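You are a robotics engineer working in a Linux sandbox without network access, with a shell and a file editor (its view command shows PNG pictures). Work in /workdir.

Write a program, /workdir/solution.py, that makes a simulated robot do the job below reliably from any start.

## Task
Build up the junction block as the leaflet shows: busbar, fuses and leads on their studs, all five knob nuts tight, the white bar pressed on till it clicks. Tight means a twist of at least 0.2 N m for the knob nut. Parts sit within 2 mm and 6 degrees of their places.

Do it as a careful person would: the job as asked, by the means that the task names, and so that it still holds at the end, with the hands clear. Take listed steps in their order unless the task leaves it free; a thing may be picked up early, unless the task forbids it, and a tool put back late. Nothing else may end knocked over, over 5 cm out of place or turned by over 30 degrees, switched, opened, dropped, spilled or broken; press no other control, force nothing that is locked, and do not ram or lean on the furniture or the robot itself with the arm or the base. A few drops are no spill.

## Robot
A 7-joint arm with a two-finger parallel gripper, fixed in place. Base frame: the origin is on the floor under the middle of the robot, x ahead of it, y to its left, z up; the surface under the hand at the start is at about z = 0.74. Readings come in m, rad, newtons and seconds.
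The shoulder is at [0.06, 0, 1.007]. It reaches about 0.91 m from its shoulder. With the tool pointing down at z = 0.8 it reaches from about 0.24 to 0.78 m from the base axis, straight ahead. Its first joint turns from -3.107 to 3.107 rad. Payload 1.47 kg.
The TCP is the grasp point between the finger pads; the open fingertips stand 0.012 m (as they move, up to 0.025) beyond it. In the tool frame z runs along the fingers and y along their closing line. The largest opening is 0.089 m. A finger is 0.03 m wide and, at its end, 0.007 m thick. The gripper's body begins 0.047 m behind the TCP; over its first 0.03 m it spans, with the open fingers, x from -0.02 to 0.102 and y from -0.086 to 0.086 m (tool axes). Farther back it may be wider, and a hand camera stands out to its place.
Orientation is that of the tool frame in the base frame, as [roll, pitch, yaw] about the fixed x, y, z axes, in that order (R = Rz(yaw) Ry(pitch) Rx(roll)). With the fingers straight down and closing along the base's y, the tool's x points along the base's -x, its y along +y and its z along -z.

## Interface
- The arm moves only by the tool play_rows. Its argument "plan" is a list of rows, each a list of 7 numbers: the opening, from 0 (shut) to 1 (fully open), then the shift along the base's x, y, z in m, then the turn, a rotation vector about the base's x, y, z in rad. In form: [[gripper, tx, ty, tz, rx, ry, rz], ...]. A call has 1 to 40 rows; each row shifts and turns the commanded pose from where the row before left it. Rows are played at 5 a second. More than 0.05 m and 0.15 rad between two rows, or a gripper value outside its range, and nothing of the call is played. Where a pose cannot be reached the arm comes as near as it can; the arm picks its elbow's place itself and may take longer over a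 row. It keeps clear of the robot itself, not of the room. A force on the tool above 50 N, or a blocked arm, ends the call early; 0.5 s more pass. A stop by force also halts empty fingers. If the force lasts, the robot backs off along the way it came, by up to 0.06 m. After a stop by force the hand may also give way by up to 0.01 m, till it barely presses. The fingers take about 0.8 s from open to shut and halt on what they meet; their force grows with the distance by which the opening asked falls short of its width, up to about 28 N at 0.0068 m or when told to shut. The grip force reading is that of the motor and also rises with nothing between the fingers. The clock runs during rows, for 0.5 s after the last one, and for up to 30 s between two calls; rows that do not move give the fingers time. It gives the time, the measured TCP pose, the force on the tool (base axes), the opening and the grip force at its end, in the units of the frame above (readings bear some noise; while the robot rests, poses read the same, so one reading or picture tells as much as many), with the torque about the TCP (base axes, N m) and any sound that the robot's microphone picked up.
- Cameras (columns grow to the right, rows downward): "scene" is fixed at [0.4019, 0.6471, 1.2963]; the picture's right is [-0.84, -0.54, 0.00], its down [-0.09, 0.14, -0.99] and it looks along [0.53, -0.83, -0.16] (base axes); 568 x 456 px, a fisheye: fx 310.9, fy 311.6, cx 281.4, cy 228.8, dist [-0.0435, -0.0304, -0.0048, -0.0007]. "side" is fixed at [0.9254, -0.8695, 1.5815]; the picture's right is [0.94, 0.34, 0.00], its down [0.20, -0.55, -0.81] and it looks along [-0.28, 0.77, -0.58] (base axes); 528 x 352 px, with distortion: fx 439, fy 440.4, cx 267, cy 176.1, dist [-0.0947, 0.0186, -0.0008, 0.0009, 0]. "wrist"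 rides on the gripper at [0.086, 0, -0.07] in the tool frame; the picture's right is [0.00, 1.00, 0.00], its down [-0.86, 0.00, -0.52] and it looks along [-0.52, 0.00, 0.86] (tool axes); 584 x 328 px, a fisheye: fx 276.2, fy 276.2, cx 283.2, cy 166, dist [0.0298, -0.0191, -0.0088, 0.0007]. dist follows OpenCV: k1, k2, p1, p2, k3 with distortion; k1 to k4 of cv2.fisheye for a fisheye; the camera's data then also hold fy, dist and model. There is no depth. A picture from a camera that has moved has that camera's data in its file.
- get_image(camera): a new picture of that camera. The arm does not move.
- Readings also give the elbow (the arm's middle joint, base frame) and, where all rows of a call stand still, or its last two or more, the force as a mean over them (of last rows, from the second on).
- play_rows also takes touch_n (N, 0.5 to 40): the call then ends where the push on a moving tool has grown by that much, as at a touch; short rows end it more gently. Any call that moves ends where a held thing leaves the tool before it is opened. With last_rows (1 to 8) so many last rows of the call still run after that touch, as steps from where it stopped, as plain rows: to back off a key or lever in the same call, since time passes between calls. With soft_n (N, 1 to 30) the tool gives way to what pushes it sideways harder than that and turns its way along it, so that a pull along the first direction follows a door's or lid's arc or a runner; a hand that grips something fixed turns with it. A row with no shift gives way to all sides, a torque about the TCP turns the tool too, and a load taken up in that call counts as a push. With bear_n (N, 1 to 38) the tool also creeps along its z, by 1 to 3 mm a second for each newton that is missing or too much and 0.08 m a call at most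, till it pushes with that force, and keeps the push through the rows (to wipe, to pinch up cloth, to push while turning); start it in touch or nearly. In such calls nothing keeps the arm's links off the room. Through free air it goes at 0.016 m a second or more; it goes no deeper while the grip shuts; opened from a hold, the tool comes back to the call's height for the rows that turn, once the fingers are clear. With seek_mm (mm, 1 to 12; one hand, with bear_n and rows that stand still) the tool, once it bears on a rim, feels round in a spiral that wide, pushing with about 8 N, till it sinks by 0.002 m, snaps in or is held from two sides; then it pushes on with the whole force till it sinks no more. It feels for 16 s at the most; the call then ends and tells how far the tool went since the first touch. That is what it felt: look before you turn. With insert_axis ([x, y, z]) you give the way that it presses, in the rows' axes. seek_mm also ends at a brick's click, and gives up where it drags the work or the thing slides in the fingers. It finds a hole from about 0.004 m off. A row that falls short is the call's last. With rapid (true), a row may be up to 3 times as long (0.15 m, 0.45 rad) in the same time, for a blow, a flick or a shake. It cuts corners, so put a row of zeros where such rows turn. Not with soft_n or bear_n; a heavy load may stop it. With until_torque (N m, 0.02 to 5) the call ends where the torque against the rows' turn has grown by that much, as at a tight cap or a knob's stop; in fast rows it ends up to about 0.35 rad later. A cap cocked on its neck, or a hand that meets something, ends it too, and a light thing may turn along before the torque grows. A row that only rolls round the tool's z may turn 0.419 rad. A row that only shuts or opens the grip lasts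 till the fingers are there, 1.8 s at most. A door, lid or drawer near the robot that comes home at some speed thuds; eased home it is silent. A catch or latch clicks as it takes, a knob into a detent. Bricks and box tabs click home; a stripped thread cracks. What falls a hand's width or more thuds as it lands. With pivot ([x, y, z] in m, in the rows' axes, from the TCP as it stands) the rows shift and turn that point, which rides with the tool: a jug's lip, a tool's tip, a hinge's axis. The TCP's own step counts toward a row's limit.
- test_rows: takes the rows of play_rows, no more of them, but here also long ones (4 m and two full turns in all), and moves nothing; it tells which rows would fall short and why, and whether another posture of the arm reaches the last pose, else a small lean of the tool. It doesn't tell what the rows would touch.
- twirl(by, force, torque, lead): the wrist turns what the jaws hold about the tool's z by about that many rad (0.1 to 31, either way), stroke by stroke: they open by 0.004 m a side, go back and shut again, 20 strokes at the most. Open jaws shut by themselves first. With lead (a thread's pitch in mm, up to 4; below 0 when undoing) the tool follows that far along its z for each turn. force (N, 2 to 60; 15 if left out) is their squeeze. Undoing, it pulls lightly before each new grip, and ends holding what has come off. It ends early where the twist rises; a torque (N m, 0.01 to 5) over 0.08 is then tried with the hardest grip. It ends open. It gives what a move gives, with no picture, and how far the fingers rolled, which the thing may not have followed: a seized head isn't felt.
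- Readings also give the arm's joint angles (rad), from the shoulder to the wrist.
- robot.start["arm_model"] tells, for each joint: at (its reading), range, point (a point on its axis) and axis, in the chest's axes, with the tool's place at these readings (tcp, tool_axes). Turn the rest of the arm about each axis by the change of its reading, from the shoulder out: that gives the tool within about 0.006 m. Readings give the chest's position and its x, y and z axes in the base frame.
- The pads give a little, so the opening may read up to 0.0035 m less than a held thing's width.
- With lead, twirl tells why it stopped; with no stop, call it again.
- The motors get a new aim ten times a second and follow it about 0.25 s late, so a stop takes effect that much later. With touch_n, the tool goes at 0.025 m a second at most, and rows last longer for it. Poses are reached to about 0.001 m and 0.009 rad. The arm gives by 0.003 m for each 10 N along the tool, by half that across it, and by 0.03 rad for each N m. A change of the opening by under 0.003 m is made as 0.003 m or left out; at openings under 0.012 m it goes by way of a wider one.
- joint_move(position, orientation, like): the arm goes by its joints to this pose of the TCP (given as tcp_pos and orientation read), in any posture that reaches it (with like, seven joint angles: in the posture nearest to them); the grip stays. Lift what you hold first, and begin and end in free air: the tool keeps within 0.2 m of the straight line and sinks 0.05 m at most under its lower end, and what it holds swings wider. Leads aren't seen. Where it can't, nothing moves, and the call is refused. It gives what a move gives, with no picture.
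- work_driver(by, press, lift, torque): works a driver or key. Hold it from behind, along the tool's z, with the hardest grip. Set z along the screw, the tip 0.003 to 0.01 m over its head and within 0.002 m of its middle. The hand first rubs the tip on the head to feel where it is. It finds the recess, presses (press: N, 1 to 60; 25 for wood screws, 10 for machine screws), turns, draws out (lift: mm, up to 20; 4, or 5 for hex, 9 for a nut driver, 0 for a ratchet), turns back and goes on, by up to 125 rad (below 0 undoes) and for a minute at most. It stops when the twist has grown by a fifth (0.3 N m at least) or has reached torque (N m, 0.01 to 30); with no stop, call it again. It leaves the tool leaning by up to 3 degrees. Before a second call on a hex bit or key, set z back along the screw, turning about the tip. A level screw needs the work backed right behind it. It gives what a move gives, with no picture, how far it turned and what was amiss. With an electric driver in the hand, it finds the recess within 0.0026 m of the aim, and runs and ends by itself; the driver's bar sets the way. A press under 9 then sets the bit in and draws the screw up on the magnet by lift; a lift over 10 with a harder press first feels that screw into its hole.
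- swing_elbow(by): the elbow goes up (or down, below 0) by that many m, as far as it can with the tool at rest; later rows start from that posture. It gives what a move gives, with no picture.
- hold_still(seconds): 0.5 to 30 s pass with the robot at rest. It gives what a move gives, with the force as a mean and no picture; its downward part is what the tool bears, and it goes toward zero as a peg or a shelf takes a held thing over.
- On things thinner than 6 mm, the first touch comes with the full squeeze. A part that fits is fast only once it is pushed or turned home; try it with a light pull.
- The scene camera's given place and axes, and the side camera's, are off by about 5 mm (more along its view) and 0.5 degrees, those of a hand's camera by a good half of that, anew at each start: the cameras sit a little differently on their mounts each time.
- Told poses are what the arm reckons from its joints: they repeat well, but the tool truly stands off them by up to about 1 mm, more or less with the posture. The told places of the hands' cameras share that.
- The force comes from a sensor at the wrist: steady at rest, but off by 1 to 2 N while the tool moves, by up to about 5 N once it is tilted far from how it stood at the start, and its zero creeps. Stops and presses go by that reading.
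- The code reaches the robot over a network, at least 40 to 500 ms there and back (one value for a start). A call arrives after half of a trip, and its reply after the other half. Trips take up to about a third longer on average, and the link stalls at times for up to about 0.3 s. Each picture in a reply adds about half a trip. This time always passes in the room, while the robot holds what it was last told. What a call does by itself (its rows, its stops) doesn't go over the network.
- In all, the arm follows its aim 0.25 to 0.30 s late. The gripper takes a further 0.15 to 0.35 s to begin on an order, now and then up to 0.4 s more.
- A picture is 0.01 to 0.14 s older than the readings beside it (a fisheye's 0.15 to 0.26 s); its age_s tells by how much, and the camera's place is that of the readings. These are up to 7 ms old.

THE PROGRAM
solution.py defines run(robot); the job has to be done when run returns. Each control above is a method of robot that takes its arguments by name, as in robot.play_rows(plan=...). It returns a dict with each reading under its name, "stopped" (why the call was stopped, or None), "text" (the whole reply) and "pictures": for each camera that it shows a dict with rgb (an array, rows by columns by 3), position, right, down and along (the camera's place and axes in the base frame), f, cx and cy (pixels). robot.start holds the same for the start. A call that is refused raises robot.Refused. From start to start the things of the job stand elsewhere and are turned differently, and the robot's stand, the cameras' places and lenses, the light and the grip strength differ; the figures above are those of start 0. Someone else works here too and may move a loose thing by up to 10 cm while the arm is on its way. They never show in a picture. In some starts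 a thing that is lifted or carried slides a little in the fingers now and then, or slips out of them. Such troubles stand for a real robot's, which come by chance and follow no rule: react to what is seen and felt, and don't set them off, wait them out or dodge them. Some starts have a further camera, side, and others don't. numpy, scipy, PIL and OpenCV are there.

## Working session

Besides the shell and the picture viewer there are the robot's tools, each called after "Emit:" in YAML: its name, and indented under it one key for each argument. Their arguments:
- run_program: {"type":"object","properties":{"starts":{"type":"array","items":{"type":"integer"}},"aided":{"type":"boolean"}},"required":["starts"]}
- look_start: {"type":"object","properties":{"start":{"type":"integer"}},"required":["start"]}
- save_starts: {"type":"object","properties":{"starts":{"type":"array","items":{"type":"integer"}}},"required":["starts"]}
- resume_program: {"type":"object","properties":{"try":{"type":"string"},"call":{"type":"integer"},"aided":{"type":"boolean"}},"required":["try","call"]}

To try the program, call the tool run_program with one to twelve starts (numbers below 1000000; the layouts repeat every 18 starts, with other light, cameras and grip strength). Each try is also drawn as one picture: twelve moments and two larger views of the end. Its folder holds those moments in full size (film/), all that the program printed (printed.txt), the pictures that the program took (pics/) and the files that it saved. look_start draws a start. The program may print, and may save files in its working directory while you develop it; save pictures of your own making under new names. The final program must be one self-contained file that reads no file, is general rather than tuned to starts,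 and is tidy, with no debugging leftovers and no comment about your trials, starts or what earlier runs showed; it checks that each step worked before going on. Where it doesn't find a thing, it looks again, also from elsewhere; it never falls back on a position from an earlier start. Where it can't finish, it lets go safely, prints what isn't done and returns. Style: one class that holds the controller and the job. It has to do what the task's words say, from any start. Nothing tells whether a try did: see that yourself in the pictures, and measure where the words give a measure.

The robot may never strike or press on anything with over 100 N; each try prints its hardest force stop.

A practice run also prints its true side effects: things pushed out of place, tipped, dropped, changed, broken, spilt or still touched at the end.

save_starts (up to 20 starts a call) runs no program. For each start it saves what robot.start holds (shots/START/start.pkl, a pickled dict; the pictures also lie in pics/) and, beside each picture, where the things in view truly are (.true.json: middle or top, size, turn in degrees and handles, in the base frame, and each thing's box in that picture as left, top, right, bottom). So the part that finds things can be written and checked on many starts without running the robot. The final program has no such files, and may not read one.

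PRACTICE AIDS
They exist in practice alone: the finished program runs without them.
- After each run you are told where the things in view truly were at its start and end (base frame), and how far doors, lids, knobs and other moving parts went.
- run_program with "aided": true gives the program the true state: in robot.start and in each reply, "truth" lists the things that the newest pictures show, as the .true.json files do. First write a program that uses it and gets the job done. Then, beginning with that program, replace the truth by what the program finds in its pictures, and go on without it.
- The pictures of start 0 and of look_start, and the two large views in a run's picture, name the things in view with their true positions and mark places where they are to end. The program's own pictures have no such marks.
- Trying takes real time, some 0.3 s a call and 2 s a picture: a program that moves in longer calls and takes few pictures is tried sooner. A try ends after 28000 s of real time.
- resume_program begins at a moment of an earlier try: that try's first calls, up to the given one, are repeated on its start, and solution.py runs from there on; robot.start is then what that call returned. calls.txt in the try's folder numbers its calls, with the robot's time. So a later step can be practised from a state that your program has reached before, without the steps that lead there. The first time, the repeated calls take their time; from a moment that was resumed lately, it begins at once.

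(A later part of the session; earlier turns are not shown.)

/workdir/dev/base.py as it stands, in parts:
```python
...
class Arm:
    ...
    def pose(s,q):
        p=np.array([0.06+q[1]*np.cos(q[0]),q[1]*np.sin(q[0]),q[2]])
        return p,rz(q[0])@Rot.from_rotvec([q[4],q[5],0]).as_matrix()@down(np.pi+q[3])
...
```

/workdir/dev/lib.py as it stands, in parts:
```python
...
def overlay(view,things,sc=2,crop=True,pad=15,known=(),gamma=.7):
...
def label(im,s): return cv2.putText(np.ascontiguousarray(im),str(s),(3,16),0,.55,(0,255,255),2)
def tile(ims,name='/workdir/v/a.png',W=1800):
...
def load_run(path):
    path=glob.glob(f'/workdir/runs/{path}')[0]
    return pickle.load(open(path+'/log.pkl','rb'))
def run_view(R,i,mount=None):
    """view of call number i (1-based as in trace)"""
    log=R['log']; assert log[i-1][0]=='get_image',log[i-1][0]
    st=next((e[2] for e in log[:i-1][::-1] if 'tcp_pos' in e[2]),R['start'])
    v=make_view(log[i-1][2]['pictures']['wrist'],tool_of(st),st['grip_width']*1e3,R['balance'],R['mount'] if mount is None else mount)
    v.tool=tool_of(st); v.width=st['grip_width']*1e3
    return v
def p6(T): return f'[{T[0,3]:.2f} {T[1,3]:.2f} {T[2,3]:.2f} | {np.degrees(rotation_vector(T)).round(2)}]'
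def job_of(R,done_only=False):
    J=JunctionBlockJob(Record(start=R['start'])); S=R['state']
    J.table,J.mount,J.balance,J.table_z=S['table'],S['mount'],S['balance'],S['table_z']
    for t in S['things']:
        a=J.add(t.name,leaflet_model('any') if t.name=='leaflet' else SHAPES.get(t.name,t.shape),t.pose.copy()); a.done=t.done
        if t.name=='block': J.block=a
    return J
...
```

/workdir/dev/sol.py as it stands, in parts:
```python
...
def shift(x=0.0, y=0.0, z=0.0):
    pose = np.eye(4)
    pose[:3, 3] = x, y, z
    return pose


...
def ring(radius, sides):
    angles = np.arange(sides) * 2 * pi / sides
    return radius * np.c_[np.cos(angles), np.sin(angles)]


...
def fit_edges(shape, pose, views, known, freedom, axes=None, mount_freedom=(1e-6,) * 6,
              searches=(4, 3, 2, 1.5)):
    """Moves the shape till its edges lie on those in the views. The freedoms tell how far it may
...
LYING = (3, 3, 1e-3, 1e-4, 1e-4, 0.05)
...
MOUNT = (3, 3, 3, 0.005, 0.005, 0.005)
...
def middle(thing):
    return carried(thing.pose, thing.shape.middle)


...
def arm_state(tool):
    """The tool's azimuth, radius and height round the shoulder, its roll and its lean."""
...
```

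```bash
cd /workdir; for d in runs/065* runs/062* runs/061* runs/059*; do echo "$(basename $d) $(tail -1 $d/trace.txt | cut -d' ' -f3- | cut -c1-130) | medsup $(grep identify $d/trace.txt | grep -o 'sup [0-9.]*' | cut -d' ' -f2 | sort -n | awk '{a[NR]=$1} END{print a[int((NR+1)/2)]}') | worst seat $(grep ' seated' $d/trace.txt | grep -o '\[[-0-9. ]*|' | tr -d '[|' | awk '{e=sqrt($1*$1+$2*$2); if(e>m)m=e} END{printf "%.1f", m}')"; done; cat dev/lib.py | head -70
```

```text
065_start200 table 740.8 mount [0.9 1.6 -3.8 | [-0.2  0.1 -0.3]] block [561.1 -279.4 740.8 | [ -0.  -0. -45.]] | medsup 0.42 | worst seat 2.2
065_start201 table 740.6 mount [-0.5 -0.9 -4.5 | [ 0.2  0.5 -0. ]] block [597.3 -457.9 740.6 | [ -0.   0. -45.]] | medsup 0.47 | worst seat 1.5
065_start202 table 739.9 mount [-3.5 0.6 0.9 | [-0.1  0.1 -0.2]] block [598.0 -385.8 739.9 | [  0.   0. -45.]] | medsup 0.47 | worst seat 1.2
065_start203 table 740.4000000000001 mount [1.5 2.2 0.5 | [-0.1 -0.1 -0.3]] block [745.6 148.8 740.4 | [-0.   0.  -0.1]] | medsup 0.57 | worst seat 0.9
065_start204 table 740.1999999999999 mount [0.6 0.1 0.3 | [ 0.   0.  -0.2]] block [595.6 -0.5 740.2 | [ 0.  -0.  -0.1]] | medsup 0.38 | worst seat 1.2
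065_start205 table 740.1999999999999 mount [1.3 -1.7 9.0 | [-0.1 -0.1  0.1]] block [598.2 -314.9 740.2 | [ -0.   -0.  -44.9]] | medsup 0.43 | worst seat 1.1
065_start206 table 739.9 mount [0.6 1.9 -1.7 | [-0.4 -0.3 -0.2]] block [632.7 -279.9 739.9 | [ -0.   0. -45.]] | medsup 0.50 | worst seat 1.0
065_start207 table 739.5 mount [1.9 -0.3 5.2 | [ 0.3 -0.3 -0.1]] block [597.2 -313.3 739.5 | [ -0.  -0. -45.]] | medsup 0.34 | worst seat 3.4
062_start176 table 739.8 mount [-0.3 -1.1 2.1 | [-0.3  0.   0.1]] block [545.1 250.5 739.8 | [-0.  0.  0.]] | medsup 0.58 | worst seat 0.9
062_start177 table 740.4000000000001 mount [-3.4 0.2 0.2 | [0.3 0.1 0.1]] block [596.5 -385.9 740.4 | [ -0.   0. -45.]] | medsup 0.45 | worst seat 1.4
062_start178 table 740.1 mount [-0.8 -0.8 -4.1 | [-0.1  0.1  0.1]] block [492.1 421.1 740.1 | [-0. -0. 45.]] | medsup 0.57 | worst seat 1.3
062_start179 table 739.5 mount [-1.0 -1.3 0.7 | [-0.2 -0.1  0.1]] block [597.5 -243.9 739.5 | [  0.    0.  -44.9]] | medsup 0.62 | worst seat 1.3
062_start180 table 739.7 mount [-0.3 -1.2 -4.9 | [0.3 0.1 0.6]] block [633.7 280.3 739.7 | [-0. -0. 45.]] | medsup 0.42 | worst seat 1.0
062_start181 table 739.5 mount [-1.2 4.3 2.7 | [-0.1 -0.  -0.1]] block [562.2 -280.4 739.5 | [ -0.   0. -45.]] | medsup 0.53 | worst seat 0.8
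062_start182 table 740.0 mount [-1.7 2.2 -0.6 | [-0.2  0.   0.1]] block [562.7 -279.3 740.0 | [ -0.   0. -45.]] | medsup 0.50 | worst seat 1.0
062_start183 table 740.0 mount [3.2 1.8 -1.8 | [-0.3 -0.1 -0.2]] block [598.7 -456.7 740.0 | [  0.  -0. -45.]] | medsup 0.43 | worst seat 0.9
062_start184 table 739.9 mount [-0.8 -0.9 -4.6 | [-0.3  0.   0.1]] block [598.2 -386.3 739.9 | [  0.   -0.  -44.9]] | medsup 0.59 | worst seat 1.1
062_start185 table 739.9 mount [-2.2 -3.5 -2.4 | [0.1 0.3 0.1]] block [745.9 150.6 739.9 | [ 0.  0. -0.]] | medsup 0.54 | worst seat 1.0
062_start186 table 740.0 mount [-3.1 1.8 -4.7 | [0.3 0.3 0.1]] block [596.3 0.2 740.0 | [ 0.  -0.  -0.1]] | medsup 0.53 | worst seat 1.3
062_start187 table 740.1999999999999 mount [4.5 1.7 1.4 | [ 0.2  0.1 -0.3]] block [598.2 -314.7 740.2 | [ -0.   0. -45.]] | medsup 0.57 | worst seat 1.2
061_start164 table 740.0 mount [1.0 2.5 -0.7 | [-0.3  0.1  0.2]] block [562.2 -279.0 740.0 | [ -0.    0.  -44.9]] | medsup 0.56 | worst seat 0.9
061_start165 table 739.9 mount [2.9 2.8 -2.6 | [-0.2  0.1  0.1]] block [597.3 -456.5 739.9 | [ -0.   0. -45.]] | medsup 0.57 | worst seat 0.9
061_start166 table 739.4000000000001 mount [0.5 0.4 4.2 | [-0.2  0.1  0.3]] block [599.4 -385.4 739.4 | [ -0.    0.  -44.9]] | medsup 0.45 | worst seat 1.2
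061_start167 table 740.1999999999999 mount [1.2 -2.2 2.0 | [-0.   0.1 -0.2]] block [746.4 149.2 740.2 | [-0.  -0.  -0.1]] | medsup 0.55 | worst seat 1.2
061_start168 table 739.8 mount [2.8 1.0 4.8 | [ 0.  -0.3  0. ]] block [596.4 0.2 739.8 | [-0.  -0.  -0.1]] | medsup 0.43 | worst seat 1.0
061_start169 table 739.6 mount [1.3 0.1 0.9 | [-0.2  0.3 -0. ]] block [596.7 -314.5 739.6 | [  0.   0. -45.]] | medsup 0.46 | worst seat 0.9
061_start170 table 740.4000000000001 mount [0.6 0.5 -0.4 | [ 0.1  0.2 -0.1]] block [632.6 -281.0 740.4 | [  0.   0. -45.]] | medsup 0.46 | worst seat 1.1
061_start171 table 739.0 mount [1.4 -0.8 4.9 | [ 0.1 -0.   0.1]] block [597.4 -313.3 739.0 | [ -0.   -0.  -44.9]] | medsup 0.41 | worst seat 2.7
061_start172 table 739.8 mount [-1.6 0.2 2.0 | [-0.1  0.4 -0. ]] block [599.5 -315.2 739.8 | [ -0.  -0. -45.]] | medsup 0.55 | worst seat 1.1
061_start173 table 739.5 mount [-0.9 -2.2 6.5 | [-0.4  0.2 -0.2]] block [634.0 -279.4 739.5 | [ -0.    0.  -44.9]] | medsup 0.47 | worst seat 0.9
061_start174 table 739.0 mount [2.2 1.0 -0.9 | [-0.1  0.  -0.1]] block [528.2 -385.7 739.0 | [  0.   -0.  -45.1]] | medsup 0.56 | worst seat 1.3
061_start175 table 743.0 mount [1.2 -1.5 -2.0 | [-0.5  0.  -0.1]] block [670.4 -243.2 743.0 | [ -0.   -0.  -44.9]] | medsup 0.46 | worst seat 1.0
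059_start137 table 739.7 mount [-0.6 -0.0 5.0 | [ 0.1  0.1 -0. ]] block [633.2 -280.1 739.7 | [ -0.    0.  -44.9]] | medsup 0.34 | worst seat 1.2
059_start138 table 739.5 mount [-3.1 -0.7 3.0 | [0.1 0.2 0.3]] block [527.7 -384.7 739.5 | [ -0.    0.  -44.9]] | medsup 0.54 | worst seat 0.7
059_start139 table 740.4000000000001 mount [0.9 -0.1 -3.4 | [-0.2  0.  -0.1]] block [669.0 -245.1 740.4 | [ -0.    0.  -45.1]] | medsup 0.41 | worst seat 1.2
059_start140 table 739.9 mount [1.4 0.2 -2.3 | [-0.3 -0.1  0.2]] block [545.8 249.5 739.9 | [-0.  0.  0.]] | medsup 0.60 | worst seat 1.4
059_start141 table 739.6 mount [-0.1 -1.7 -2.1 | [-0.1 -0.  -0. ]] block [597.3 -385.9 739.6 | [  0.   0. -45.]] | medsup 0.51 | worst seat 1.2
059_start142 table 740.5 mount [-2.8 3.3 -3.3 | [ 0.1 -0.1 -0.1]] block [492.0 419.6 740.5 | [-0. -0. 45.]] | medsup 0.56 | worst seat 1.2
059_start143 table 739.7 mount [-4.1 3.5 -2.3 | [ 0.1  0.  -0.1]] block [597.5 -244.3 739.7 | [ -0.    0.  -44.9]] | medsup 0.56 | worst seat 1.1
059_start144 table 739.8 mount [3.6 -2.2 5.6 | [-0.1 -0.3 -0. ]] block [633.5 280.6 739.8 | [-0.  0. 45.]] | medsup 0.41 | worst seat 1.0
059_start145 table 740.7 mount [0.2 -1.5 -0.6 | [-0.   0.3 -0. ]] block [563.6 -278.7 740.7 | [  0.   -0.  -44.8]] | medsup 0.51 | worst seat 1.4
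059_start146 table 740.1999999999999 mount [0.7 1.4 2.1 | [ 0.3  0.4 -0.1]] block [562.7 -280.1 740.2 | [ -0.    0.  -44.9]] | medsup 0.66 | worst seat 1.0
059_start147 table 740.5 mount [1.4 1.3 2.7 | [-0.2  0.1  0.4]] block [598.5 -457.3 740.5 | [ -0.   -0.  -44.9]] | medsup 0.55 | worst seat 1.0
059_start148 table 739.9 mount [-2.1 -0.5 -4.0 | [-0.2  0.2 -0. ]] block [598.3 -385.5 739.9 | [ -0.   0. -45.]] | medsup 0.60 | worst seat 0.7
import sys,glob,json,pickle,time,os
import numpy as np, cv2
np.set_printoptions(precision=2,suppress=True,linewidth=160)
src=''.join(open(f).read() for f in sorted(glob.glob(os.environ.get('SRC','/workdir/src')+'/[a-y]_*.py')))
_t=f'/workdir/dev/sol{os.getpid()}.tmp'; open(_t,'w').write(src); os.replace(_t,'/workdir/dev/sol.py')
sys.path.insert(0,'/workdir/dev')
from sol import *
import sol
def tool_of(r):
    o=r['orientation']; return shift(*1000*np.array(r['tcp_pos']))@turn(z=o[2])@turn(y=o[1])@turn(x=o[0])
def log_views(path,idx=None,mount=np.eye(4),bal=None):
    L=pickle.load(open(path,'rb')); L=L if idx is None else [L[i] for i in idx]
    V=[make_view(e['pic'],tool_of(e['state']),e['state']['grip_width']*1e3,np.ones(3,np.float32),mount) for e in L]
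    b=colour_balance(V) if bal is None else bal
    for v in V: v.image*=b
    return V,L
def survey(n): return log_views(glob.glob(f'/workdir/runs/00[678]_start{n}/log.pkl')[0])
def truths(n):
    out=[]
    lists=[e['truth'] or [] for e in pickle.load(open(glob.glob(f'/workdir/runs/00[678]_start{n}/log.pkl')[0],'rb'))]
    for l in lists:
        for t in l:
            if not any(o['name']==t['name'] and norm(np.subtract(o['centre'],t['centre']))<.01 for o in out): out.append(t)
    return out
def overlay(view,things,sc=2,crop=True,pad=15,known=(),gamma=.7):
    im=cv2.resize((255*(view.image[:,:,::-1].clip(0,255)/255.)**gamma).astype(np.uint8),None,fx=sc,fy=sc,interpolation=cv2.INTER_CUBIC); al=[]
    for t in things:
        m=visible_marks(view,t,[k for k in known if k is not t])
        if len(m):
            uv=project(view,carried(t.pose,m[:,:3])); al.append(uv)
            for u,v in (uv+.5)*sc-.5: cv2.circle(im,(int(round(u)),int(round(v))),0,(255,0,255),-1)
    if crop and al:
        uv=np.vstack(al); lo=np.maximum((uv.min(0)-pad)*sc,0).astype(int);hi=((uv.max(0)+pad)*sc).astype(int); im=im[lo[1]:hi[1],lo[0]:hi[0]]
    return np.ascontiguousarray(im[::-1,::-1])
def label(im,s): return cv2.putText(np.ascontiguousarray(im),str(s),(3,16),0,.55,(0,255,255),2)
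def tile(ims,name='/workdir/v/a.png',W=1800):
    rows=[[]];w=0
    for im in ims:
        if w+im.shape[1]>W and rows[-1]: rows.append([]);w=0
        rows[-1].append(im[:,:W]);w+=im.shape[1]
    out=[]
    for r in rows:
        h=max(i.shape[0] for i in r);out.append(np.hstack([np.pad(i,((0,h-i.shape[0]),(0,0),(0,0))) for i in r]))
    w=max(r.shape[1] for r in out)
    cv2.imwrite(name,np.vstack([np.pad(r,((0,0),(0,w-r.shape[1]),(0,0))) for r in out]))
PAL=np.array([(60,110,60),(0,0,0),(60,60,60),(255,255,255),(150,150,150),(0,255,255),(255,0,0),(0,0,255),(0,255,0),(0,110,220),(255,0,255)],np.uint8)
def classes(im):
    o=material_odds(im)[...,:-1].copy(); o[...,4]*=0; return PAL[o.argmax(2)]
def load_run(path):
    path=glob.glob(f'/workdir/runs/{path}')[0]
    return pickle.load(open(path+'/log.pkl','rb'))
def run_view(R,i,mount=None):
    """view of call number i (1-based as in trace)"""
    log=R['log']; assert log[i-1][0]=='get_image',log[i-1][0]
    st=next((e[2] for e in log[:i-1][::-1] if 'tcp_pos' in e[2]),R['start'])
    v=make_view(log[i-1][2]['pictures']['wrist'],tool_of(st),st['grip_width']*1e3,R['balance'],R['mount'] if mount is None else mount)
    v.tool=tool_of(st); v.width=st['grip_width']*1e3
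    return v
def p6(T): return f'[{T[0,3]:.2f} {T[1,3]:.2f} {T[2,3]:.2f} | {np.degrees(rotation_vector(T)).round(2)}]'
def job_of(R,done_only=False):
    J=JunctionBlockJob(Record(start=R['start'])); S=R['state']
    J.table,J.mount,J.balance,J.table_z=S['table'],S['mount'],S['balance'],S['table_z']
    for t in S['things']:
        a=J.add(t.name,leaflet_model('any') if t.name=='leaflet' else SHAPES.get(t.name,t.shape),t.pose.copy()); a.done=t.done
        if t.name=='block': J.block=a
    return J
def tr(tag,*a):
    if tag=='identify':
        b=a[1]; print('  identify',a[0],None if b is None else (carried(b.pose,SHAPES[a[0]].middle).round(1),'tilt %.0f sup %.2f right %.2f news %.2f'%(np.degrees(tilt(b.pose)),b.support,b.fill.right,b.fill.news)),[(int(np.degrees(tilt(f.pose))),round(float(f.pose[2,3])),round(float(f.support),2),round(float(f.merit),2)) for f in sorted(a[2],key=lambda f:-f.merit)][:4])
sol.trace=tr
```

```bash
cd /workdir; cat > dev/t85.py <<'EOF'
from lib import *
import sol
R=load_run(sys.argv[1]); J=job_of(R)
idx=[i+1 for i,e in enumerate(R['log'][:38]) if e[0]=='get_image']
print(idx)
V=[run_view(R,i) for i in idx]
known=[t for t in J.things if t.name in('leaflet','board','clutter')]
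ims=[]
for i,v in zip(idx,V):
    f=fit_edges(J.block.shape,J.block.pose,[v],known,(1e-3,)*3+(1e-5,)*3,searches=(1.5,))
    print(i,arm_state(v.tool),'sup %.2f found %.0f'%(f.support,f.found))
    if f.found>50: ims.append(label(overlay(v,[J.block],2,known=known),i))
tile(ims)
EOF
cd dev; python3 t85.py 065_start207
```

```text
[3, 6, 9, 12, 15, 18, 21, 24, 27, 30, 33]
3 [   1.26  440.39 1070.1    -0.      0.     -0.9 ] sup 0.00 found 0
6 [   0.84  439.87 1070.4     0.01    0.     -0.6 ] sup 0.53 found 204
9 [   0.42  440.33 1070.3    -0.      0.     -0.9 ] sup 0.52 found 671
12 [  -0.   440.1 1070.3   -0.    -0.    -0.6] sup 0.45 found 1487
15 [  -0.42  440.28 1070.1    -0.     -0.     -0.9 ] sup 0.39 found 1273
18 [  -0.84  439.87 1069.8     0.      0.     -0.6 ] sup 0.57 found 1639
21 [  -1.26  439.63 1070.2     0.01    0.     -0.9 ] sup 0.53 found 927
24 [ -0.51 593.34 889.9   -0.    -0.    -0.  ] sup 0.33 found 924
27 [ -0.55 571.76 890.3   -1.56   0.    -0.  ] sup 0.49 found 1307
30 [ -0.47 571.2  889.9    1.56   0.    -0.  ] sup 0.30 found 773
33 [ -0.48 554.35 889.7    2.37   0.    -0.  ] sup 0.46 found 1266
```

View /workdir/v/a.png

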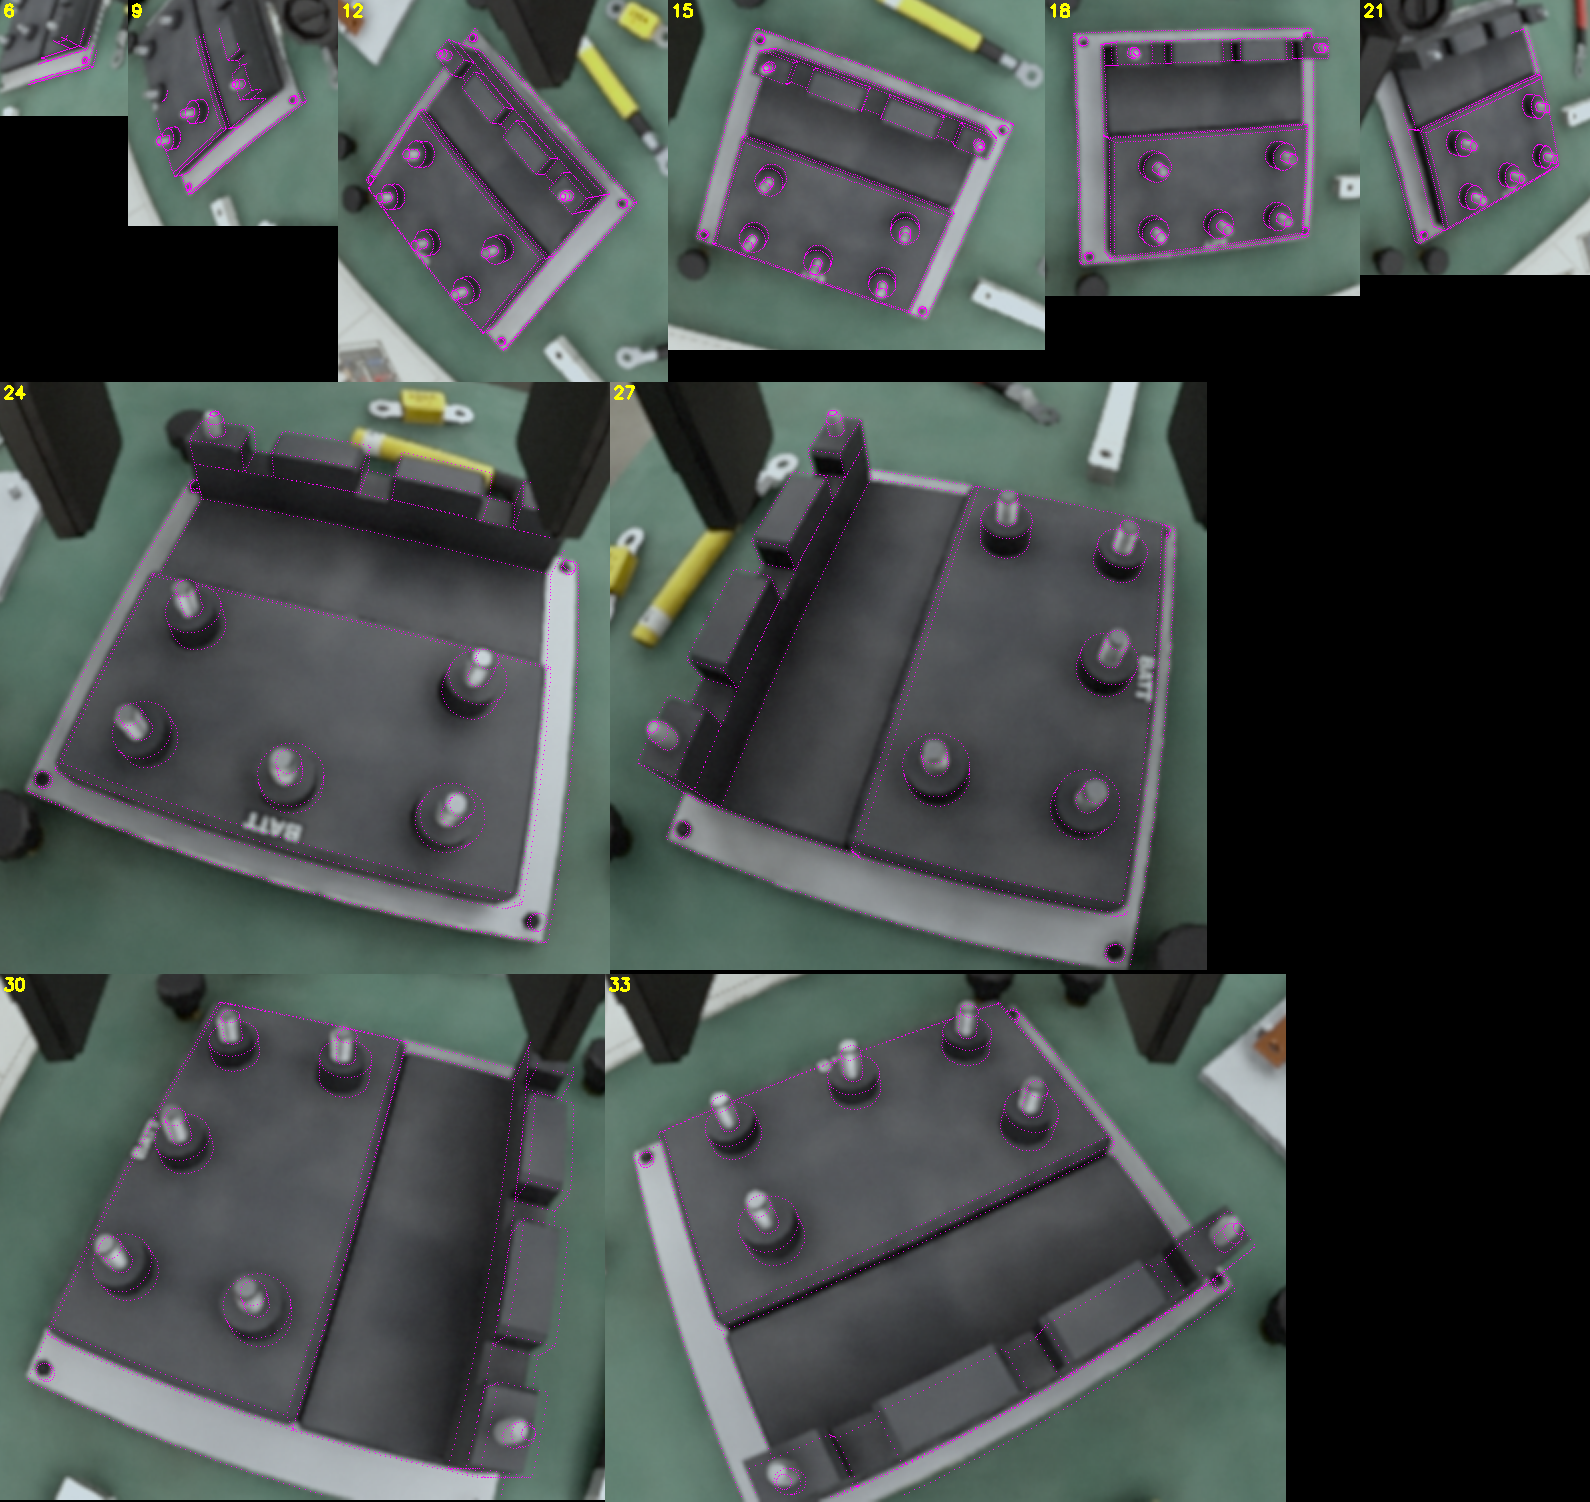

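```bash
cd /workdir; cat > dev/t86.py <<'EOF'
from lib import *
import sol
for run in sys.argv[1:]:
    R=load_run(run); J=job_of(R)
    idx=[i+1 for i,e in enumerate(R['log'][:38]) if e[0]=='get_image']
    V=[run_view(R,i) for i in idx]
    known=[t for t in J.things if t.name in('leaflet','board','clutter')]
    print(run,p6(J.block.pose),p6(J.mount))
    for i,v in zip(idx,V):
        f=fit_edges(J.block.shape,J.block.pose,[v],known,(5,5,5,.02,.02,.02),searches=np.repeat((8,6,4,3,2,1.5),2))
        g=fit_edges(J.block.shape,J.block.pose,[v],known,LYING,searches=np.repeat((8,6,4,3,2,1.5),2))
        c=shift(*middle(J.block))
        if f.found>500: print('  ',i,arm_state(v.tool),p6(inv(c)@f.pose@inv(J.block.pose)@c),'sup %.2f'%f.support,p6(inv(c)@g.pose@inv(J.block.pose)@c),'sup %.2f'%g.support)
    for name,vs in (('all',V),('close',V[-4:])):
        f=fit_edges(J.block.shape,J.block.pose,vs,known,LYING,mount_freedom=MOUNT,searches=np.repeat((8,6,4,3,2,1.5),5))
        print('  again',name,p6(f.pose),p6(J.mount@f.mount),'sup %.2f'%f.support)
EOF
cd dev; OMP_NUM_THREADS=1 timeout 500 python3 t86.py 065_start207 061_start171 062_start179
```

```text
065_start207 [597.15 -313.34 739.50 | [ -0.    -0.   -44.98]] [1.91 -0.34 5.21 | [ 0.32 -0.29 -0.08]]
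   9 [   0.42  440.33 1070.3    -0.      0.     -0.9 ] [0.31 -0.67 -0.02 | [ 0.16  0.37 -0.25]] sup 0.56 [0.18 -0.56 -0.00 | [ 0.    0.   -0.18]] sup 0.54
   12 [  -0.   440.1 1070.3   -0.    -0.    -0.6] [0.59 -2.11 -2.84 | [-0.13  0.29 -0.  ]] sup 0.47 [0.45 -0.75 -0.00 | [0.   0.   0.17]] sup 0.45
   15 [  -0.42  440.28 1070.1    -0.     -0.     -0.9 ] [-1.86 1.88 -2.34 | [-4.29 -3.97  0.06]] sup 0.43 [0.61 -1.26 -0.00 | [0.   0.   0.13]] sup 0.48
   18 [  -0.84  439.87 1069.8     0.      0.     -0.6 ] [1.26 0.06 -2.61 | [ 0.14 -0.98 -0.04]] sup 0.64 [0.64 -0.16 -0.00 | [-0.   -0.   -0.03]] sup 0.63
   21 [  -1.26  439.63 1070.2     0.01    0.     -0.9 ] [-10.73 1.86 9.68 | [-2.91 -0.19 -1.09]] sup 0.41 [0.11 0.19 -0.00 | [ 0.   -0.   -0.01]] sup 0.53
   24 [ -0.51 593.34 889.9   -0.    -0.    -0.  ] [-1.47 -1.38 -0.97 | [ 0.4   0.21 -0.05]] sup 0.53 [-1.34 -1.37 -0.00 | [ 0.   -0.   -0.04]] sup 0.50
   27 [ -0.55 571.76 890.3   -1.56   0.    -0.  ] [0.08 0.28 -0.36 | [-0.15 -0.27 -0.06]] sup 0.53 [0.10 0.17 -0.00 | [-0. -0. -0.]] sup 0.51
   30 [ -0.47 571.2  889.9    1.56   0.    -0.  ] [0.05 0.36 2.26 | [ 0.26 -0.55  0.13]] sup 0.34 [-0.62 -0.51 0.00 | [-0. -0.  0.]] sup 0.34
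   33 [ -0.48 554.35 889.7    2.37   0.    -0.  ] [0.17 0.04 -0.35 | [-1.04 -0.33 -0.1 ]] sup 0.50 [-0.08 -0.02 0.00 | [-0.   -0.    0.01]] sup 0.46
  again all [597.16 -313.33 739.50 | [ -0.    -0.   -44.98]] [1.93 -0.34 5.20 | [ 0.32 -0.29 -0.08]] sup 0.44
  again close [596.99 -313.56 739.50 | [ -0.    -0.   -44.93]] [3.13 1.51 5.07 | [ 0.84 -0.57 -0.32]] sup 0.40
061_start171 [597.42 -313.34 739.00 | [ -0.    -0.   -44.94]] [1.40 -0.79 4.89 | [ 0.12 -0.01  0.1 ]]
   4 [  -1.26  440.36 1068.8    -0.      0.     -0.9 ] [-9.62 2.69 6.58 | [-1.2   0.46 -0.24]] sup 0.57 [-4.29 4.80 0.00 | [-0.    0.    0.02]] sup 0.54
   7 [  -0.84  439.92 1069.3     0.     -0.     -0.6 ] [1.14 0.37 -2.69 | [-0.   -0.59 -0.04]] sup 0.64 [0.21 0.15 -0.00 | [-0.    0.   -0.07]] sup 0.60
   10 [  -0.42  439.65 1070.      0.     -0.     -0.9 ] [-2.36 1.73 -3.54 | [-3.19 -4.91  0.11]] sup 0.46 [0.61 -0.86 -0.00 | [ 0.   -0.    0.01]] sup 0.52
   13 [  -0.   439.9 1069.6    0.    -0.    -0.6] [0.73 -2.49 -2.65 | [ 0.06  0.24 -0.11]] sup 0.53 [0.47 -1.23 -0.00 | [ 0.    0.   -0.03]] sup 0.55
   16 [   0.42  440.19 1070.2    -0.      0.     -0.9 ] [0.29 -0.87 -1.38 | [ 0.46  0.24 -0.28]] sup 0.66 [-0.27 0.39 -0.00 | [ 0.    0.   -0.16]] sup 0.64
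   25 [ -0.51 594.78 890.2    0.     0.    -0.  ] [-1.15 -1.15 -0.56 | [ 0.2   0.17 -0.01]] sup 0.55 [-1.16 -1.26 -0.00 | [-0.   -0.   -0.04]] sup 0.54
   28 [ -0.55 573.23 890.    -1.56   0.    -0.  ] [0.00 0.09 -0.20 | [-0.06  0.05 -0.01]] sup 0.60 [-0.00 0.02 -0.00 | [-0.    0.   -0.03]] sup 0.59
   31 [ -0.47 572.44 890.2    1.56  -0.     0.  ] [0.60 -2.52 -1.07 | [ 0.11  0.2  -0.14]] sup 0.46 [1.07 -2.69 -0.00 | [ 0.   -0.   -0.13]] sup 0.46
   34 [ -0.48 554.93 889.6    2.37  -0.    -0.  ] [0.03 0.01 -0.25 | [-0.9  -0.55 -0.07]] sup 0.55 [0.05 -0.03 -0.00 | [-0.   -0.    0.03]] sup 0.49
  again all [597.43 -313.31 739.00 | [ -0.01  -0.   -44.94]] [1.43 -0.78 4.88 | [ 0.11 -0.02  0.09]] sup 0.52
  again close [596.94 -313.67 739.00 | [ -0.   -0.  -44.9]] [3.25 -0.40 4.34 | [ 0.27 -0.44 -0.19]] sup 0.45
062_start179 [597.54 -243.92 739.50 | [  0.     0.   -44.85]] [-0.99 -1.30 0.75 | [-0.22 -0.08  0.14]]
   5 [  -1.26  439.76 1069.      0.01    0.     -0.9 ] [0.86 0.85 -1.02 | [0.77 1.21 0.13]] sup 0.70 [-0.44 0.04 -0.00 | [-0.    0.    0.07]] sup 0.72
   8 [  -0.84  440.29 1069.1     0.      0.     -0.59] [0.88 0.46 -0.52 | [-0.08  0.12  0.03]] sup 0.63 [0.65 0.28 -0.00 | [-0.    0.    0.01]] sup 0.63
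   11 [  -0.42  439.88 1068.5    -0.     -0.     -0.9 ] [-0.58 -0.24 -1.80 | [-0.44 -1.66  0.11]] sup 0.61 [0.16 -0.54 -0.00 | [ 0.   -0.   -0.01]] sup 0.59
   14 [  -0.   439.6 1069.8   -0.    -0.    -0.6] [-1.16 2.58 -8.88 | [-8.41 -3.85  0.04]] sup 0.57 [0.76 -0.56 -0.00 | [-0.    0.   -0.05]] sup 0.51
   17 [   0.42  439.8  1069.7    -0.      0.     -0.9 ] [1.10 -2.05 -3.62 | [-4.24  2.67  0.16]] sup 0.49 [-0.08 -0.57 0.00 | [-0.   -0.   -0.13]] sup 0.56
   20 [   0.84  439.73 1069.8     0.      0.     -0.6 ] [0.06 0.75 1.84 | [ 0.06  0.58 -0.38]] sup 0.61 [0.99 -1.09 0.00 | [ 0.    0.   -0.28]] sup 0.61
   26 [ -0.4  565.53 889.7    0.     0.     0.  ] [-0.07 0.08 -0.37 | [0.15 0.26 0.04]] sup 0.59 [-0.09 0.01 -0.00 | [0.   0.   0.04]] sup 0.57
   29 [ -0.36 544.2  890.2    1.56  -0.     0.  ] [0.06 0.03 -0.19 | [ 0.13  0.29 -0.03]] sup 0.43 [0.10 0.01 -0.00 | [0. 0. 0.]] sup 0.42
   32 [ -0.43 542.65 889.7   -1.56   0.01  -0.  ] [-0.16 0.08 0.36 | [-0.09 -0.1   0.  ]] sup 0.58 [-0.04 0.18 0.00 | [ 0.   -0.    0.01]] sup 0.61
   35 [ -0.42 527.3  889.9   -2.37  -0.     0.  ] [-0.00 -0.11 -0.16 | [0.08 0.07 0.02]] sup 0.47 [-0.02 -0.18 -0.00 | [-0.    0.   -0.01]] sup 0.46
  again all [597.54 -243.92 739.50 | [  0.     0.   -44.85]] [-0.99 -1.30 0.75 | [-0.22 -0.08  0.14]] sup 0.55
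  again close [597.55 -243.86 739.50 | [  0.     0.   -44.79]] [-1.39 -0.81 0.56 | [-0.11  0.03  0.15]] sup 0.51
```

```bash
cd /workdir; cat > dev/t87.py <<'EOF'
from lib import *
import sol
for run in sys.argv[1:]:
    R=load_run(run); J=job_of(R)
    idx=[i+1 for i,e in enumerate(R['log'][:40]) if e[0]=='get_image'][:11]
    V=[run_view(R,i) for i in idx]
    known=[t for t in J.things if t.name in('leaflet','board','clutter')]
    B=J.block
    def remount(vs,m): return [Record(**{**vars(v),'camera':v.camera@m}) for v in vs]
    def fit(vs,pose,s): return fit_edges(B.shape,pose,vs,known,LYING,mount_freedom=MOUNT,searches=s)
    f=fit(V,B.pose,(1.5,)); print(run,p6(B.pose),p6(J.mount),'%.3f'%f.support)
    for k in range(7,11):
        t=time.time()
        a=fit(V[:k]+V[k+1:],B.pose,np.repeat((6,4,3),3))
        f=fit(remount(V,a.mount),a.pose,np.repeat((3,2,1.5),2))
        print('  without',k,p6(f.pose),p6(J.mount@a.mount@f.mount),'%.3f'%f.support,'%.1fs'%(time.time()-t))
    for x,y in ring(2,4):
        f=fit(V,shift(x,y)@B.pose,np.repeat((3,2,1.5),3))
        print('  block',round(x),round(y),p6(f.pose),p6(J.mount@f.mount),'%.3f'%f.support)
    for d in np.vstack([np.eye(3),-np.eye(3)])*2.5:
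        m=shift(*d); f=fit(remount(V,m),B.pose,np.repeat((3,2,1.5),3))
        print('  mount',d,p6(f.pose),p6(J.mount@m@f.mount),'%.3f'%f.support)
EOF
cd dev; export OMP_NUM_THREADS=1; (timeout 500 python3 t87.py 065_start207 > /tmp/a0.txt &) ; timeout 500 python3 t87.py 061_start171; sleep 3; cat /tmp/a0.txt
```

```text
061_start171 [597.42 -313.34 739.00 | [ -0.    -0.   -44.94]] [1.40 -0.79 4.89 | [ 0.12 -0.01  0.1 ]] 0.524
  without 7 [597.42 -313.34 739.00 | [ -0.01  -0.   -44.94]] [1.40 -0.78 4.87 | [ 0.12 -0.01  0.1 ]] 0.523 1.9s
  without 8 [597.42 -313.34 739.00 | [ -0.01  -0.   -44.94]] [1.39 -0.79 4.87 | [ 0.12 -0.01  0.09]] 0.526 1.8s
  without 9 [597.42 -313.34 739.00 | [ -0.01  -0.   -44.94]] [1.39 -0.78 4.87 | [ 0.12 -0.01  0.1 ]] 0.524 1.9s
  without 10 [597.90 -314.46 739.00 | [ -0.     0.   -44.98]] [-0.38 -1.68 4.06 | [0.12 0.2  0.12]] 0.539 1.8s
  block 2 0 [597.42 -313.33 739.00 | [ -0.01  -0.   -44.94]] [1.42 -0.80 4.89 | [ 0.11 -0.02  0.1 ]] 0.524
  block 0 2 [597.42 -313.33 739.00 | [ -0.01  -0.   -44.94]] [1.41 -0.79 4.88 | [ 0.11 -0.02  0.1 ]] 0.523
  block -2 0 [597.44 -313.31 739.00 | [ -0.    -0.   -44.93]] [1.42 -0.78 4.88 | [ 0.11 -0.02  0.09]] 0.525
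  block 0 -2 [597.90 -314.47 739.00 | [ -0.    -0.   -44.98]] [-0.37 -1.69 4.07 | [0.12 0.2  0.12]] 0.539
  mount [2.5 0.  0. ] [597.43 -313.32 739.00 | [ -0.01  -0.   -44.94]] [1.42 -0.79 4.87 | [ 0.11 -0.02  0.1 ]] 0.522
  mount [0.  2.5 0. ] [597.43 -313.32 739.00 | [ -0.01  -0.   -44.93]] [1.42 -0.79 4.92 | [ 0.12 -0.01  0.09]] 0.527
  mount [0.  0.  2.5] [597.43 -313.32 739.00 | [ -0.01  -0.   -44.93]] [1.42 -0.79 4.88 | [ 0.11 -0.02  0.09]] 0.524
  mount [-2.5 -0.  -0. ] [597.90 -314.45 739.00 | [ -0.    -0.   -44.97]] [-0.38 -1.68 4.04 | [0.12 0.2  0.11]] 0.539
  mount [-0.  -2.5 -0. ] [597.91 -314.47 739.00 | [ -0.    -0.   -44.98]] [-0.34 -1.76 4.08 | [0.1  0.19 0.11]] 0.542
  mount [-0.  -0.  -2.5] [597.44 -313.31 739.00 | [ -0.    -0.   -44.94]] [1.43 -0.78 4.88 | [ 0.12 -0.02  0.1 ]] 0.524
065_start207 [597.15 -313.34 739.50 | [ -0.    -0.   -44.98]] [1.91 -0.34 5.21 | [ 0.32 -0.29 -0.08]] 0.441
  without 7 [597.14 -313.35 739.50 | [ -0.01  -0.   -44.99]] [1.91 -0.37 5.22 | [ 0.32 -0.29 -0.08]] 0.441 2.0s
  without 8 [596.75 -313.71 739.50 | [ -0.    -0.   -45.03]] [1.65 -0.59 5.36 | [ 0.27 -0.23 -0.05]] 0.441 1.9s
  without 9 [597.14 -313.35 739.50 | [ -0.01  -0.   -44.99]] [1.91 -0.38 5.23 | [ 0.31 -0.29 -0.08]] 0.441 1.9s
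  without 10 [597.69 -314.52 739.50 | [ -0.     0.   -45.01]] [-0.17 -1.04 4.47 | [ 0.33 -0.04 -0.02]] 0.479 1.8s
  block 2 0 [597.69 -314.51 739.50 | [ -0.    -0.   -45.01]] [-0.17 -1.04 4.47 | [ 0.32 -0.04 -0.02]] 0.479
  block 0 2 [597.15 -313.34 739.50 | [ -0.    -0.   -44.98]] [1.92 -0.34 5.21 | [ 0.32 -0.29 -0.08]] 0.441
  block -2 0 [597.13 -313.36 739.50 | [ -0.    -0.   -44.99]] [1.90 -0.37 5.23 | [ 0.31 -0.29 -0.08]] 0.441
  block 0 -2 [597.68 -314.52 739.50 | [ -0.    -0.   -45.01]] [-0.18 -1.05 4.48 | [ 0.32 -0.04 -0.02]] 0.478
  mount [2.5 0.  0. ] [597.15 -313.34 739.50 | [ -0.    -0.   -44.99]] [1.93 -0.36 5.21 | [ 0.32 -0.29 -0.08]] 0.438
  mount [0.  2.5 0. ] [597.10 -313.38 739.50 | [ -0.  -0. -45.]] [1.89 -0.41 5.27 | [ 0.31 -0.29 -0.08]] 0.443
  mount [0.  0.  2.5] [597.14 -313.34 739.50 | [ -0.    -0.   -44.99]] [1.93 -0.36 5.24 | [ 0.32 -0.29 -0.08]] 0.440
  mount [-2.5 -0.  -0. ] [597.69 -314.52 739.50 | [ -0.    -0.   -45.01]] [-0.17 -1.04 4.48 | [ 0.32 -0.04 -0.02]] 0.477
  mount [-0.  -2.5 -0. ] [597.70 -314.49 739.50 | [ -0.    -0.   -45.01]] [-0.15 -1.07 4.43 | [ 0.32 -0.04 -0.03]] 0.478
  mount [-0.  -0.  -2.5] [597.15 -313.34 739.50 | [ -0.    -0.   -44.98]] [1.92 -0.35 5.21 | [ 0.32 -0.29 -0.08]] 0.440
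```

```bash
cd /workdir; cat > dev/t88.py <<'EOF'
from lib import *
import sol
runs=sorted(os.path.basename(p) for g in sys.argv[2:] for p in glob.glob('/workdir/runs/'+g))[int(sys.argv[1])::2]
for run in runs:
    R=load_run(run); J=job_of(R)
    idx=[i+1 for i,e in enumerate(R['log'][:40]) if e[0]=='get_image'][:11]
    V=[run_view(R,i) for i in idx]; del R
    known=[t for t in J.things if t.name in('leaflet','board','clutter')]
    B=J.block
    def remount(vs,m): return [Record(**{**vars(v),'camera':v.camera@m}) for v in vs]
    def fit(vs,pose,s): return fit_edges(B.shape,pose,vs,known,LYING,mount_freedom=MOUNT,searches=s)
    S=np.repeat((3,2,1.5),3)
    base=fit(V,B.pose,S)
    ringed=max((fit(V,shift(x,y)@B.pose,S) for x,y in ring(2,8)),key=lambda f:f.support)
    loo=[]
    for k in range(7,11):
        a=fit(V[:k]+V[k+1:],B.pose,np.repeat((6,4,3),2)); f=fit(remount(V,a.mount),a.pose,np.repeat((3,2,1.5),2)); loo.append(f)
    loo=max(loo,key=lambda f:f.support)
    print(run,'L%d'%(int(run.split('start')[1])%18),B.pose[:2,3],'%.3f'%base.support,'| ring',(ringed.pose-B.pose)[:2,3],'%+.3f'%(ringed.support-base.support),'| loo',(loo.pose-B.pose)[:2,3],'%+.3f'%(loo.support-base.support),flush=True)
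EOF
cd dev; export OMP_NUM_THREADS=1; (timeout 560 python3 t88.py 0 '059*' '061*' '062*' '065*' > /tmp/a0.txt &) ; timeout 560 python3 t88.py 1 '059*' '061*' '062*' '065*' > /tmp/a1.txt; sleep 8; cat /tmp/a0.txt /tmp/a1.txt | sort -k2,2V
```

```text
059_start144 L0 [633.48 280.57] 0.514 | ring [-0.01  0.  ] +0.001 | loo [-0.02  0.01] +0.001
062_start180 L0 [633.73 280.28] 0.521 | ring [-0.  0.] +0.003 | loo [-0.01  0.01] +0.002
059_start145 L1 [ 563.6  -278.69] 0.551 | ring [-0.02 -0.02] +0.003 | loo [0. 0.] +0.001
062_start181 L1 [ 562.16 -280.42] 0.495 | ring [ 0. -0.] +0.005 | loo [0. 0.] -0.000
059_start146 L2 [ 562.73 -280.15] 0.542 | ring [-0.02 -0.03] +0.000 | loo [-0.02 -0.03] +0.001
061_start164 L2 [ 562.21 -279.01] 0.553 | ring [-0.01 -0.01] +0.010 | loo [-0.  0.] +0.001
062_start182 L2 [ 562.71 -279.3 ] 0.547 | ring [0.   0.02] +0.005 | loo [-0.01 -0.  ] +0.003
065_start200 L2 [ 561.09 -279.43] 0.532 | ring [ 0.96 -0.28] +0.036 | loo [ 1.02 -0.29] +0.022
059_start147 L3 [ 598.47 -457.3 ] 0.533 | ring [-0. -0.] +0.001 | loo [-0. -0.] +0.000
061_start165 L3 [ 597.31 -456.49] 0.562 | ring [0. 0.] +0.002 | loo [0.   0.01] +0.001
062_start183 L3 [ 598.75 -456.69] 0.519 | ring [-0.01  0.  ] +0.002 | loo [-0.  0.] +0.002
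065_start201 L3 [ 597.34 -457.92] 0.561 | ring [0.01 0.01] +0.002 | loo [-0.  0.] +0.002
059_start148 L4 [ 598.28 -385.47] 0.509 | ring [-0.01  0.02] +0.002 | loo [-0.  0.] +0.002
061_start166 L4 [ 599.36 -385.45] 0.526 | ring [-0.01 -0.03] +0.002 | loo [ 0.   -0.01] +0.001
062_start184 L4 [ 598.16 -386.27] 0.483 | ring [ 0.07 -0.05] +0.001 | loo [-0.03 -0.02] +0.001
065_start202 L4 [ 598.04 -385.75] 0.485 | ring [-0.05 -0.01] -0.000 | loo [-0.02  0.  ] +0.000
061_start167 L5 [746.44 149.22] 0.574 | ring [-0.03  0.03] +0.001 | loo [-0.02 -0.02] +0.001
062_start185 L5 [745.88 150.56] 0.513 | ring [-0. -0.] +0.001 | loo [-0.  0.] +0.001
065_start203 L5 [745.58 148.83] 0.517 | ring [ 0.02 -0.  ] +0.001 | loo [-0.  0.] +0.000
061_start168 L6 [596.37   0.21] 0.550 | ring [ 0.   -0.02] +0.000 | loo [ 0. -0.] -0.001
062_start186 L6 [596.32   0.22] 0.586 | ring [-0.01 -0.  ] +0.001 | loo [-0.   -0.01] -0.000
065_start204 L6 [595.64  -0.52] 0.553 | ring [0.03 0.  ] +0.006 | loo [0.   0.02] +0.004
061_start169 L7 [ 596.74 -314.54] 0.499 | ring [-0.01 -0.  ] +0.001 | loo [-0.01  0.  ] +0.000
062_start187 L7 [ 598.16 -314.7 ] 0.552 | ring [0.15 0.06] +0.001 | loo [-0.01  0.  ] +0.003
065_start205 L7 [ 598.17 -314.95] 0.541 | ring [ 0.06 -0.01] +0.001 | loo [ 0.05 -0.01] +0.000
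061_start170 L8 [ 632.63 -280.95] 0.525 | ring [ 0. -0.] +0.000 | loo [0. 0.] +0.001
065_start206 L8 [ 632.74 -279.87] 0.507 | ring [-0.  0.] +0.001 | loo [-0. -0.] +0.001
061_start171 L9 [ 597.42 -313.34] 0.524 | ring [ 0.48 -1.13] +0.015 | loo [ 0.49 -1.12] +0.015
065_start207 L9 [ 597.15 -313.34] 0.441 | ring [ 0.54 -1.18] +0.037 | loo [ 0.54 -1.18] +0.038
061_start172 L10 [ 599.53 -315.19] 0.502 | ring [ 0.07 -0.02] +0.001 | loo [ 0.06 -0.02] +0.000
059_start137 L11 [ 633.19 -280.09] 0.541 | ring [-0. -0.] +0.001 | loo [-0. -0.] +0.000
061_start173 L11 [ 633.98 -279.35] 0.455 | ring [0.01 0.  ] +0.003 | loo [ 0.01 -0.02] +0.001
059_start138 L12 [ 527.68 -384.69] 0.556 | ring [0.01 0.01] +0.000 | loo [0.01 0.01] +0.001
061_start174 L12 [ 528.18 -385.7 ] 0.518 | ring [-0.  0.] +0.001 | loo [-0.  0.] +0.000
059_start139 L13 [ 668.97 -245.08] 0.480 | ring [ 0.   -0.01] +0.001 | loo [ 0. -0.] +0.000
061_start175 L13 [ 670.4 -243.2] 0.529 | ring [0. 0.] +0.001 | loo [ 0.02 -0.  ] +0.001
059_start140 L14 [545.82 249.48] 0.546 | ring [ 0.   -0.02] +0.000 | loo [-0.   -0.01] +0.001
062_start176 L14 [545.06 250.54] 0.532 | ring [-0.    0.01] +0.002 | loo [-0. -0.] +0.001
059_start141 L15 [ 597.25 -385.93] 0.499 | ring [-0.02 -0.01] +0.001 | loo [-0.02 -0.02] +0.001
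062_start177 L15 [ 596.52 -385.93] 0.522 | ring [ 0.01 -0.02] +0.000 | loo [-0.06  0.09] +0.001
059_start142 L16 [492.02 419.65] 0.514 | ring [ 0.   -0.01] +0.003 | loo [ 0. -0.] +0.002
062_start178 L16 [492.14 421.1 ] 0.567 | ring [ 0.   -0.01] +0.002 | loo [-0.   -0.01] +0.001
059_start143 L17 [ 597.51 -244.25] 0.524 | ring [0. 0.] +0.002 | loo [0. 0.] +0.001
062_start179 L17 [ 597.54 -243.92] 0.546 | ring [0. 0.] +0.002 | loo [-0. -0.] -0.000
```

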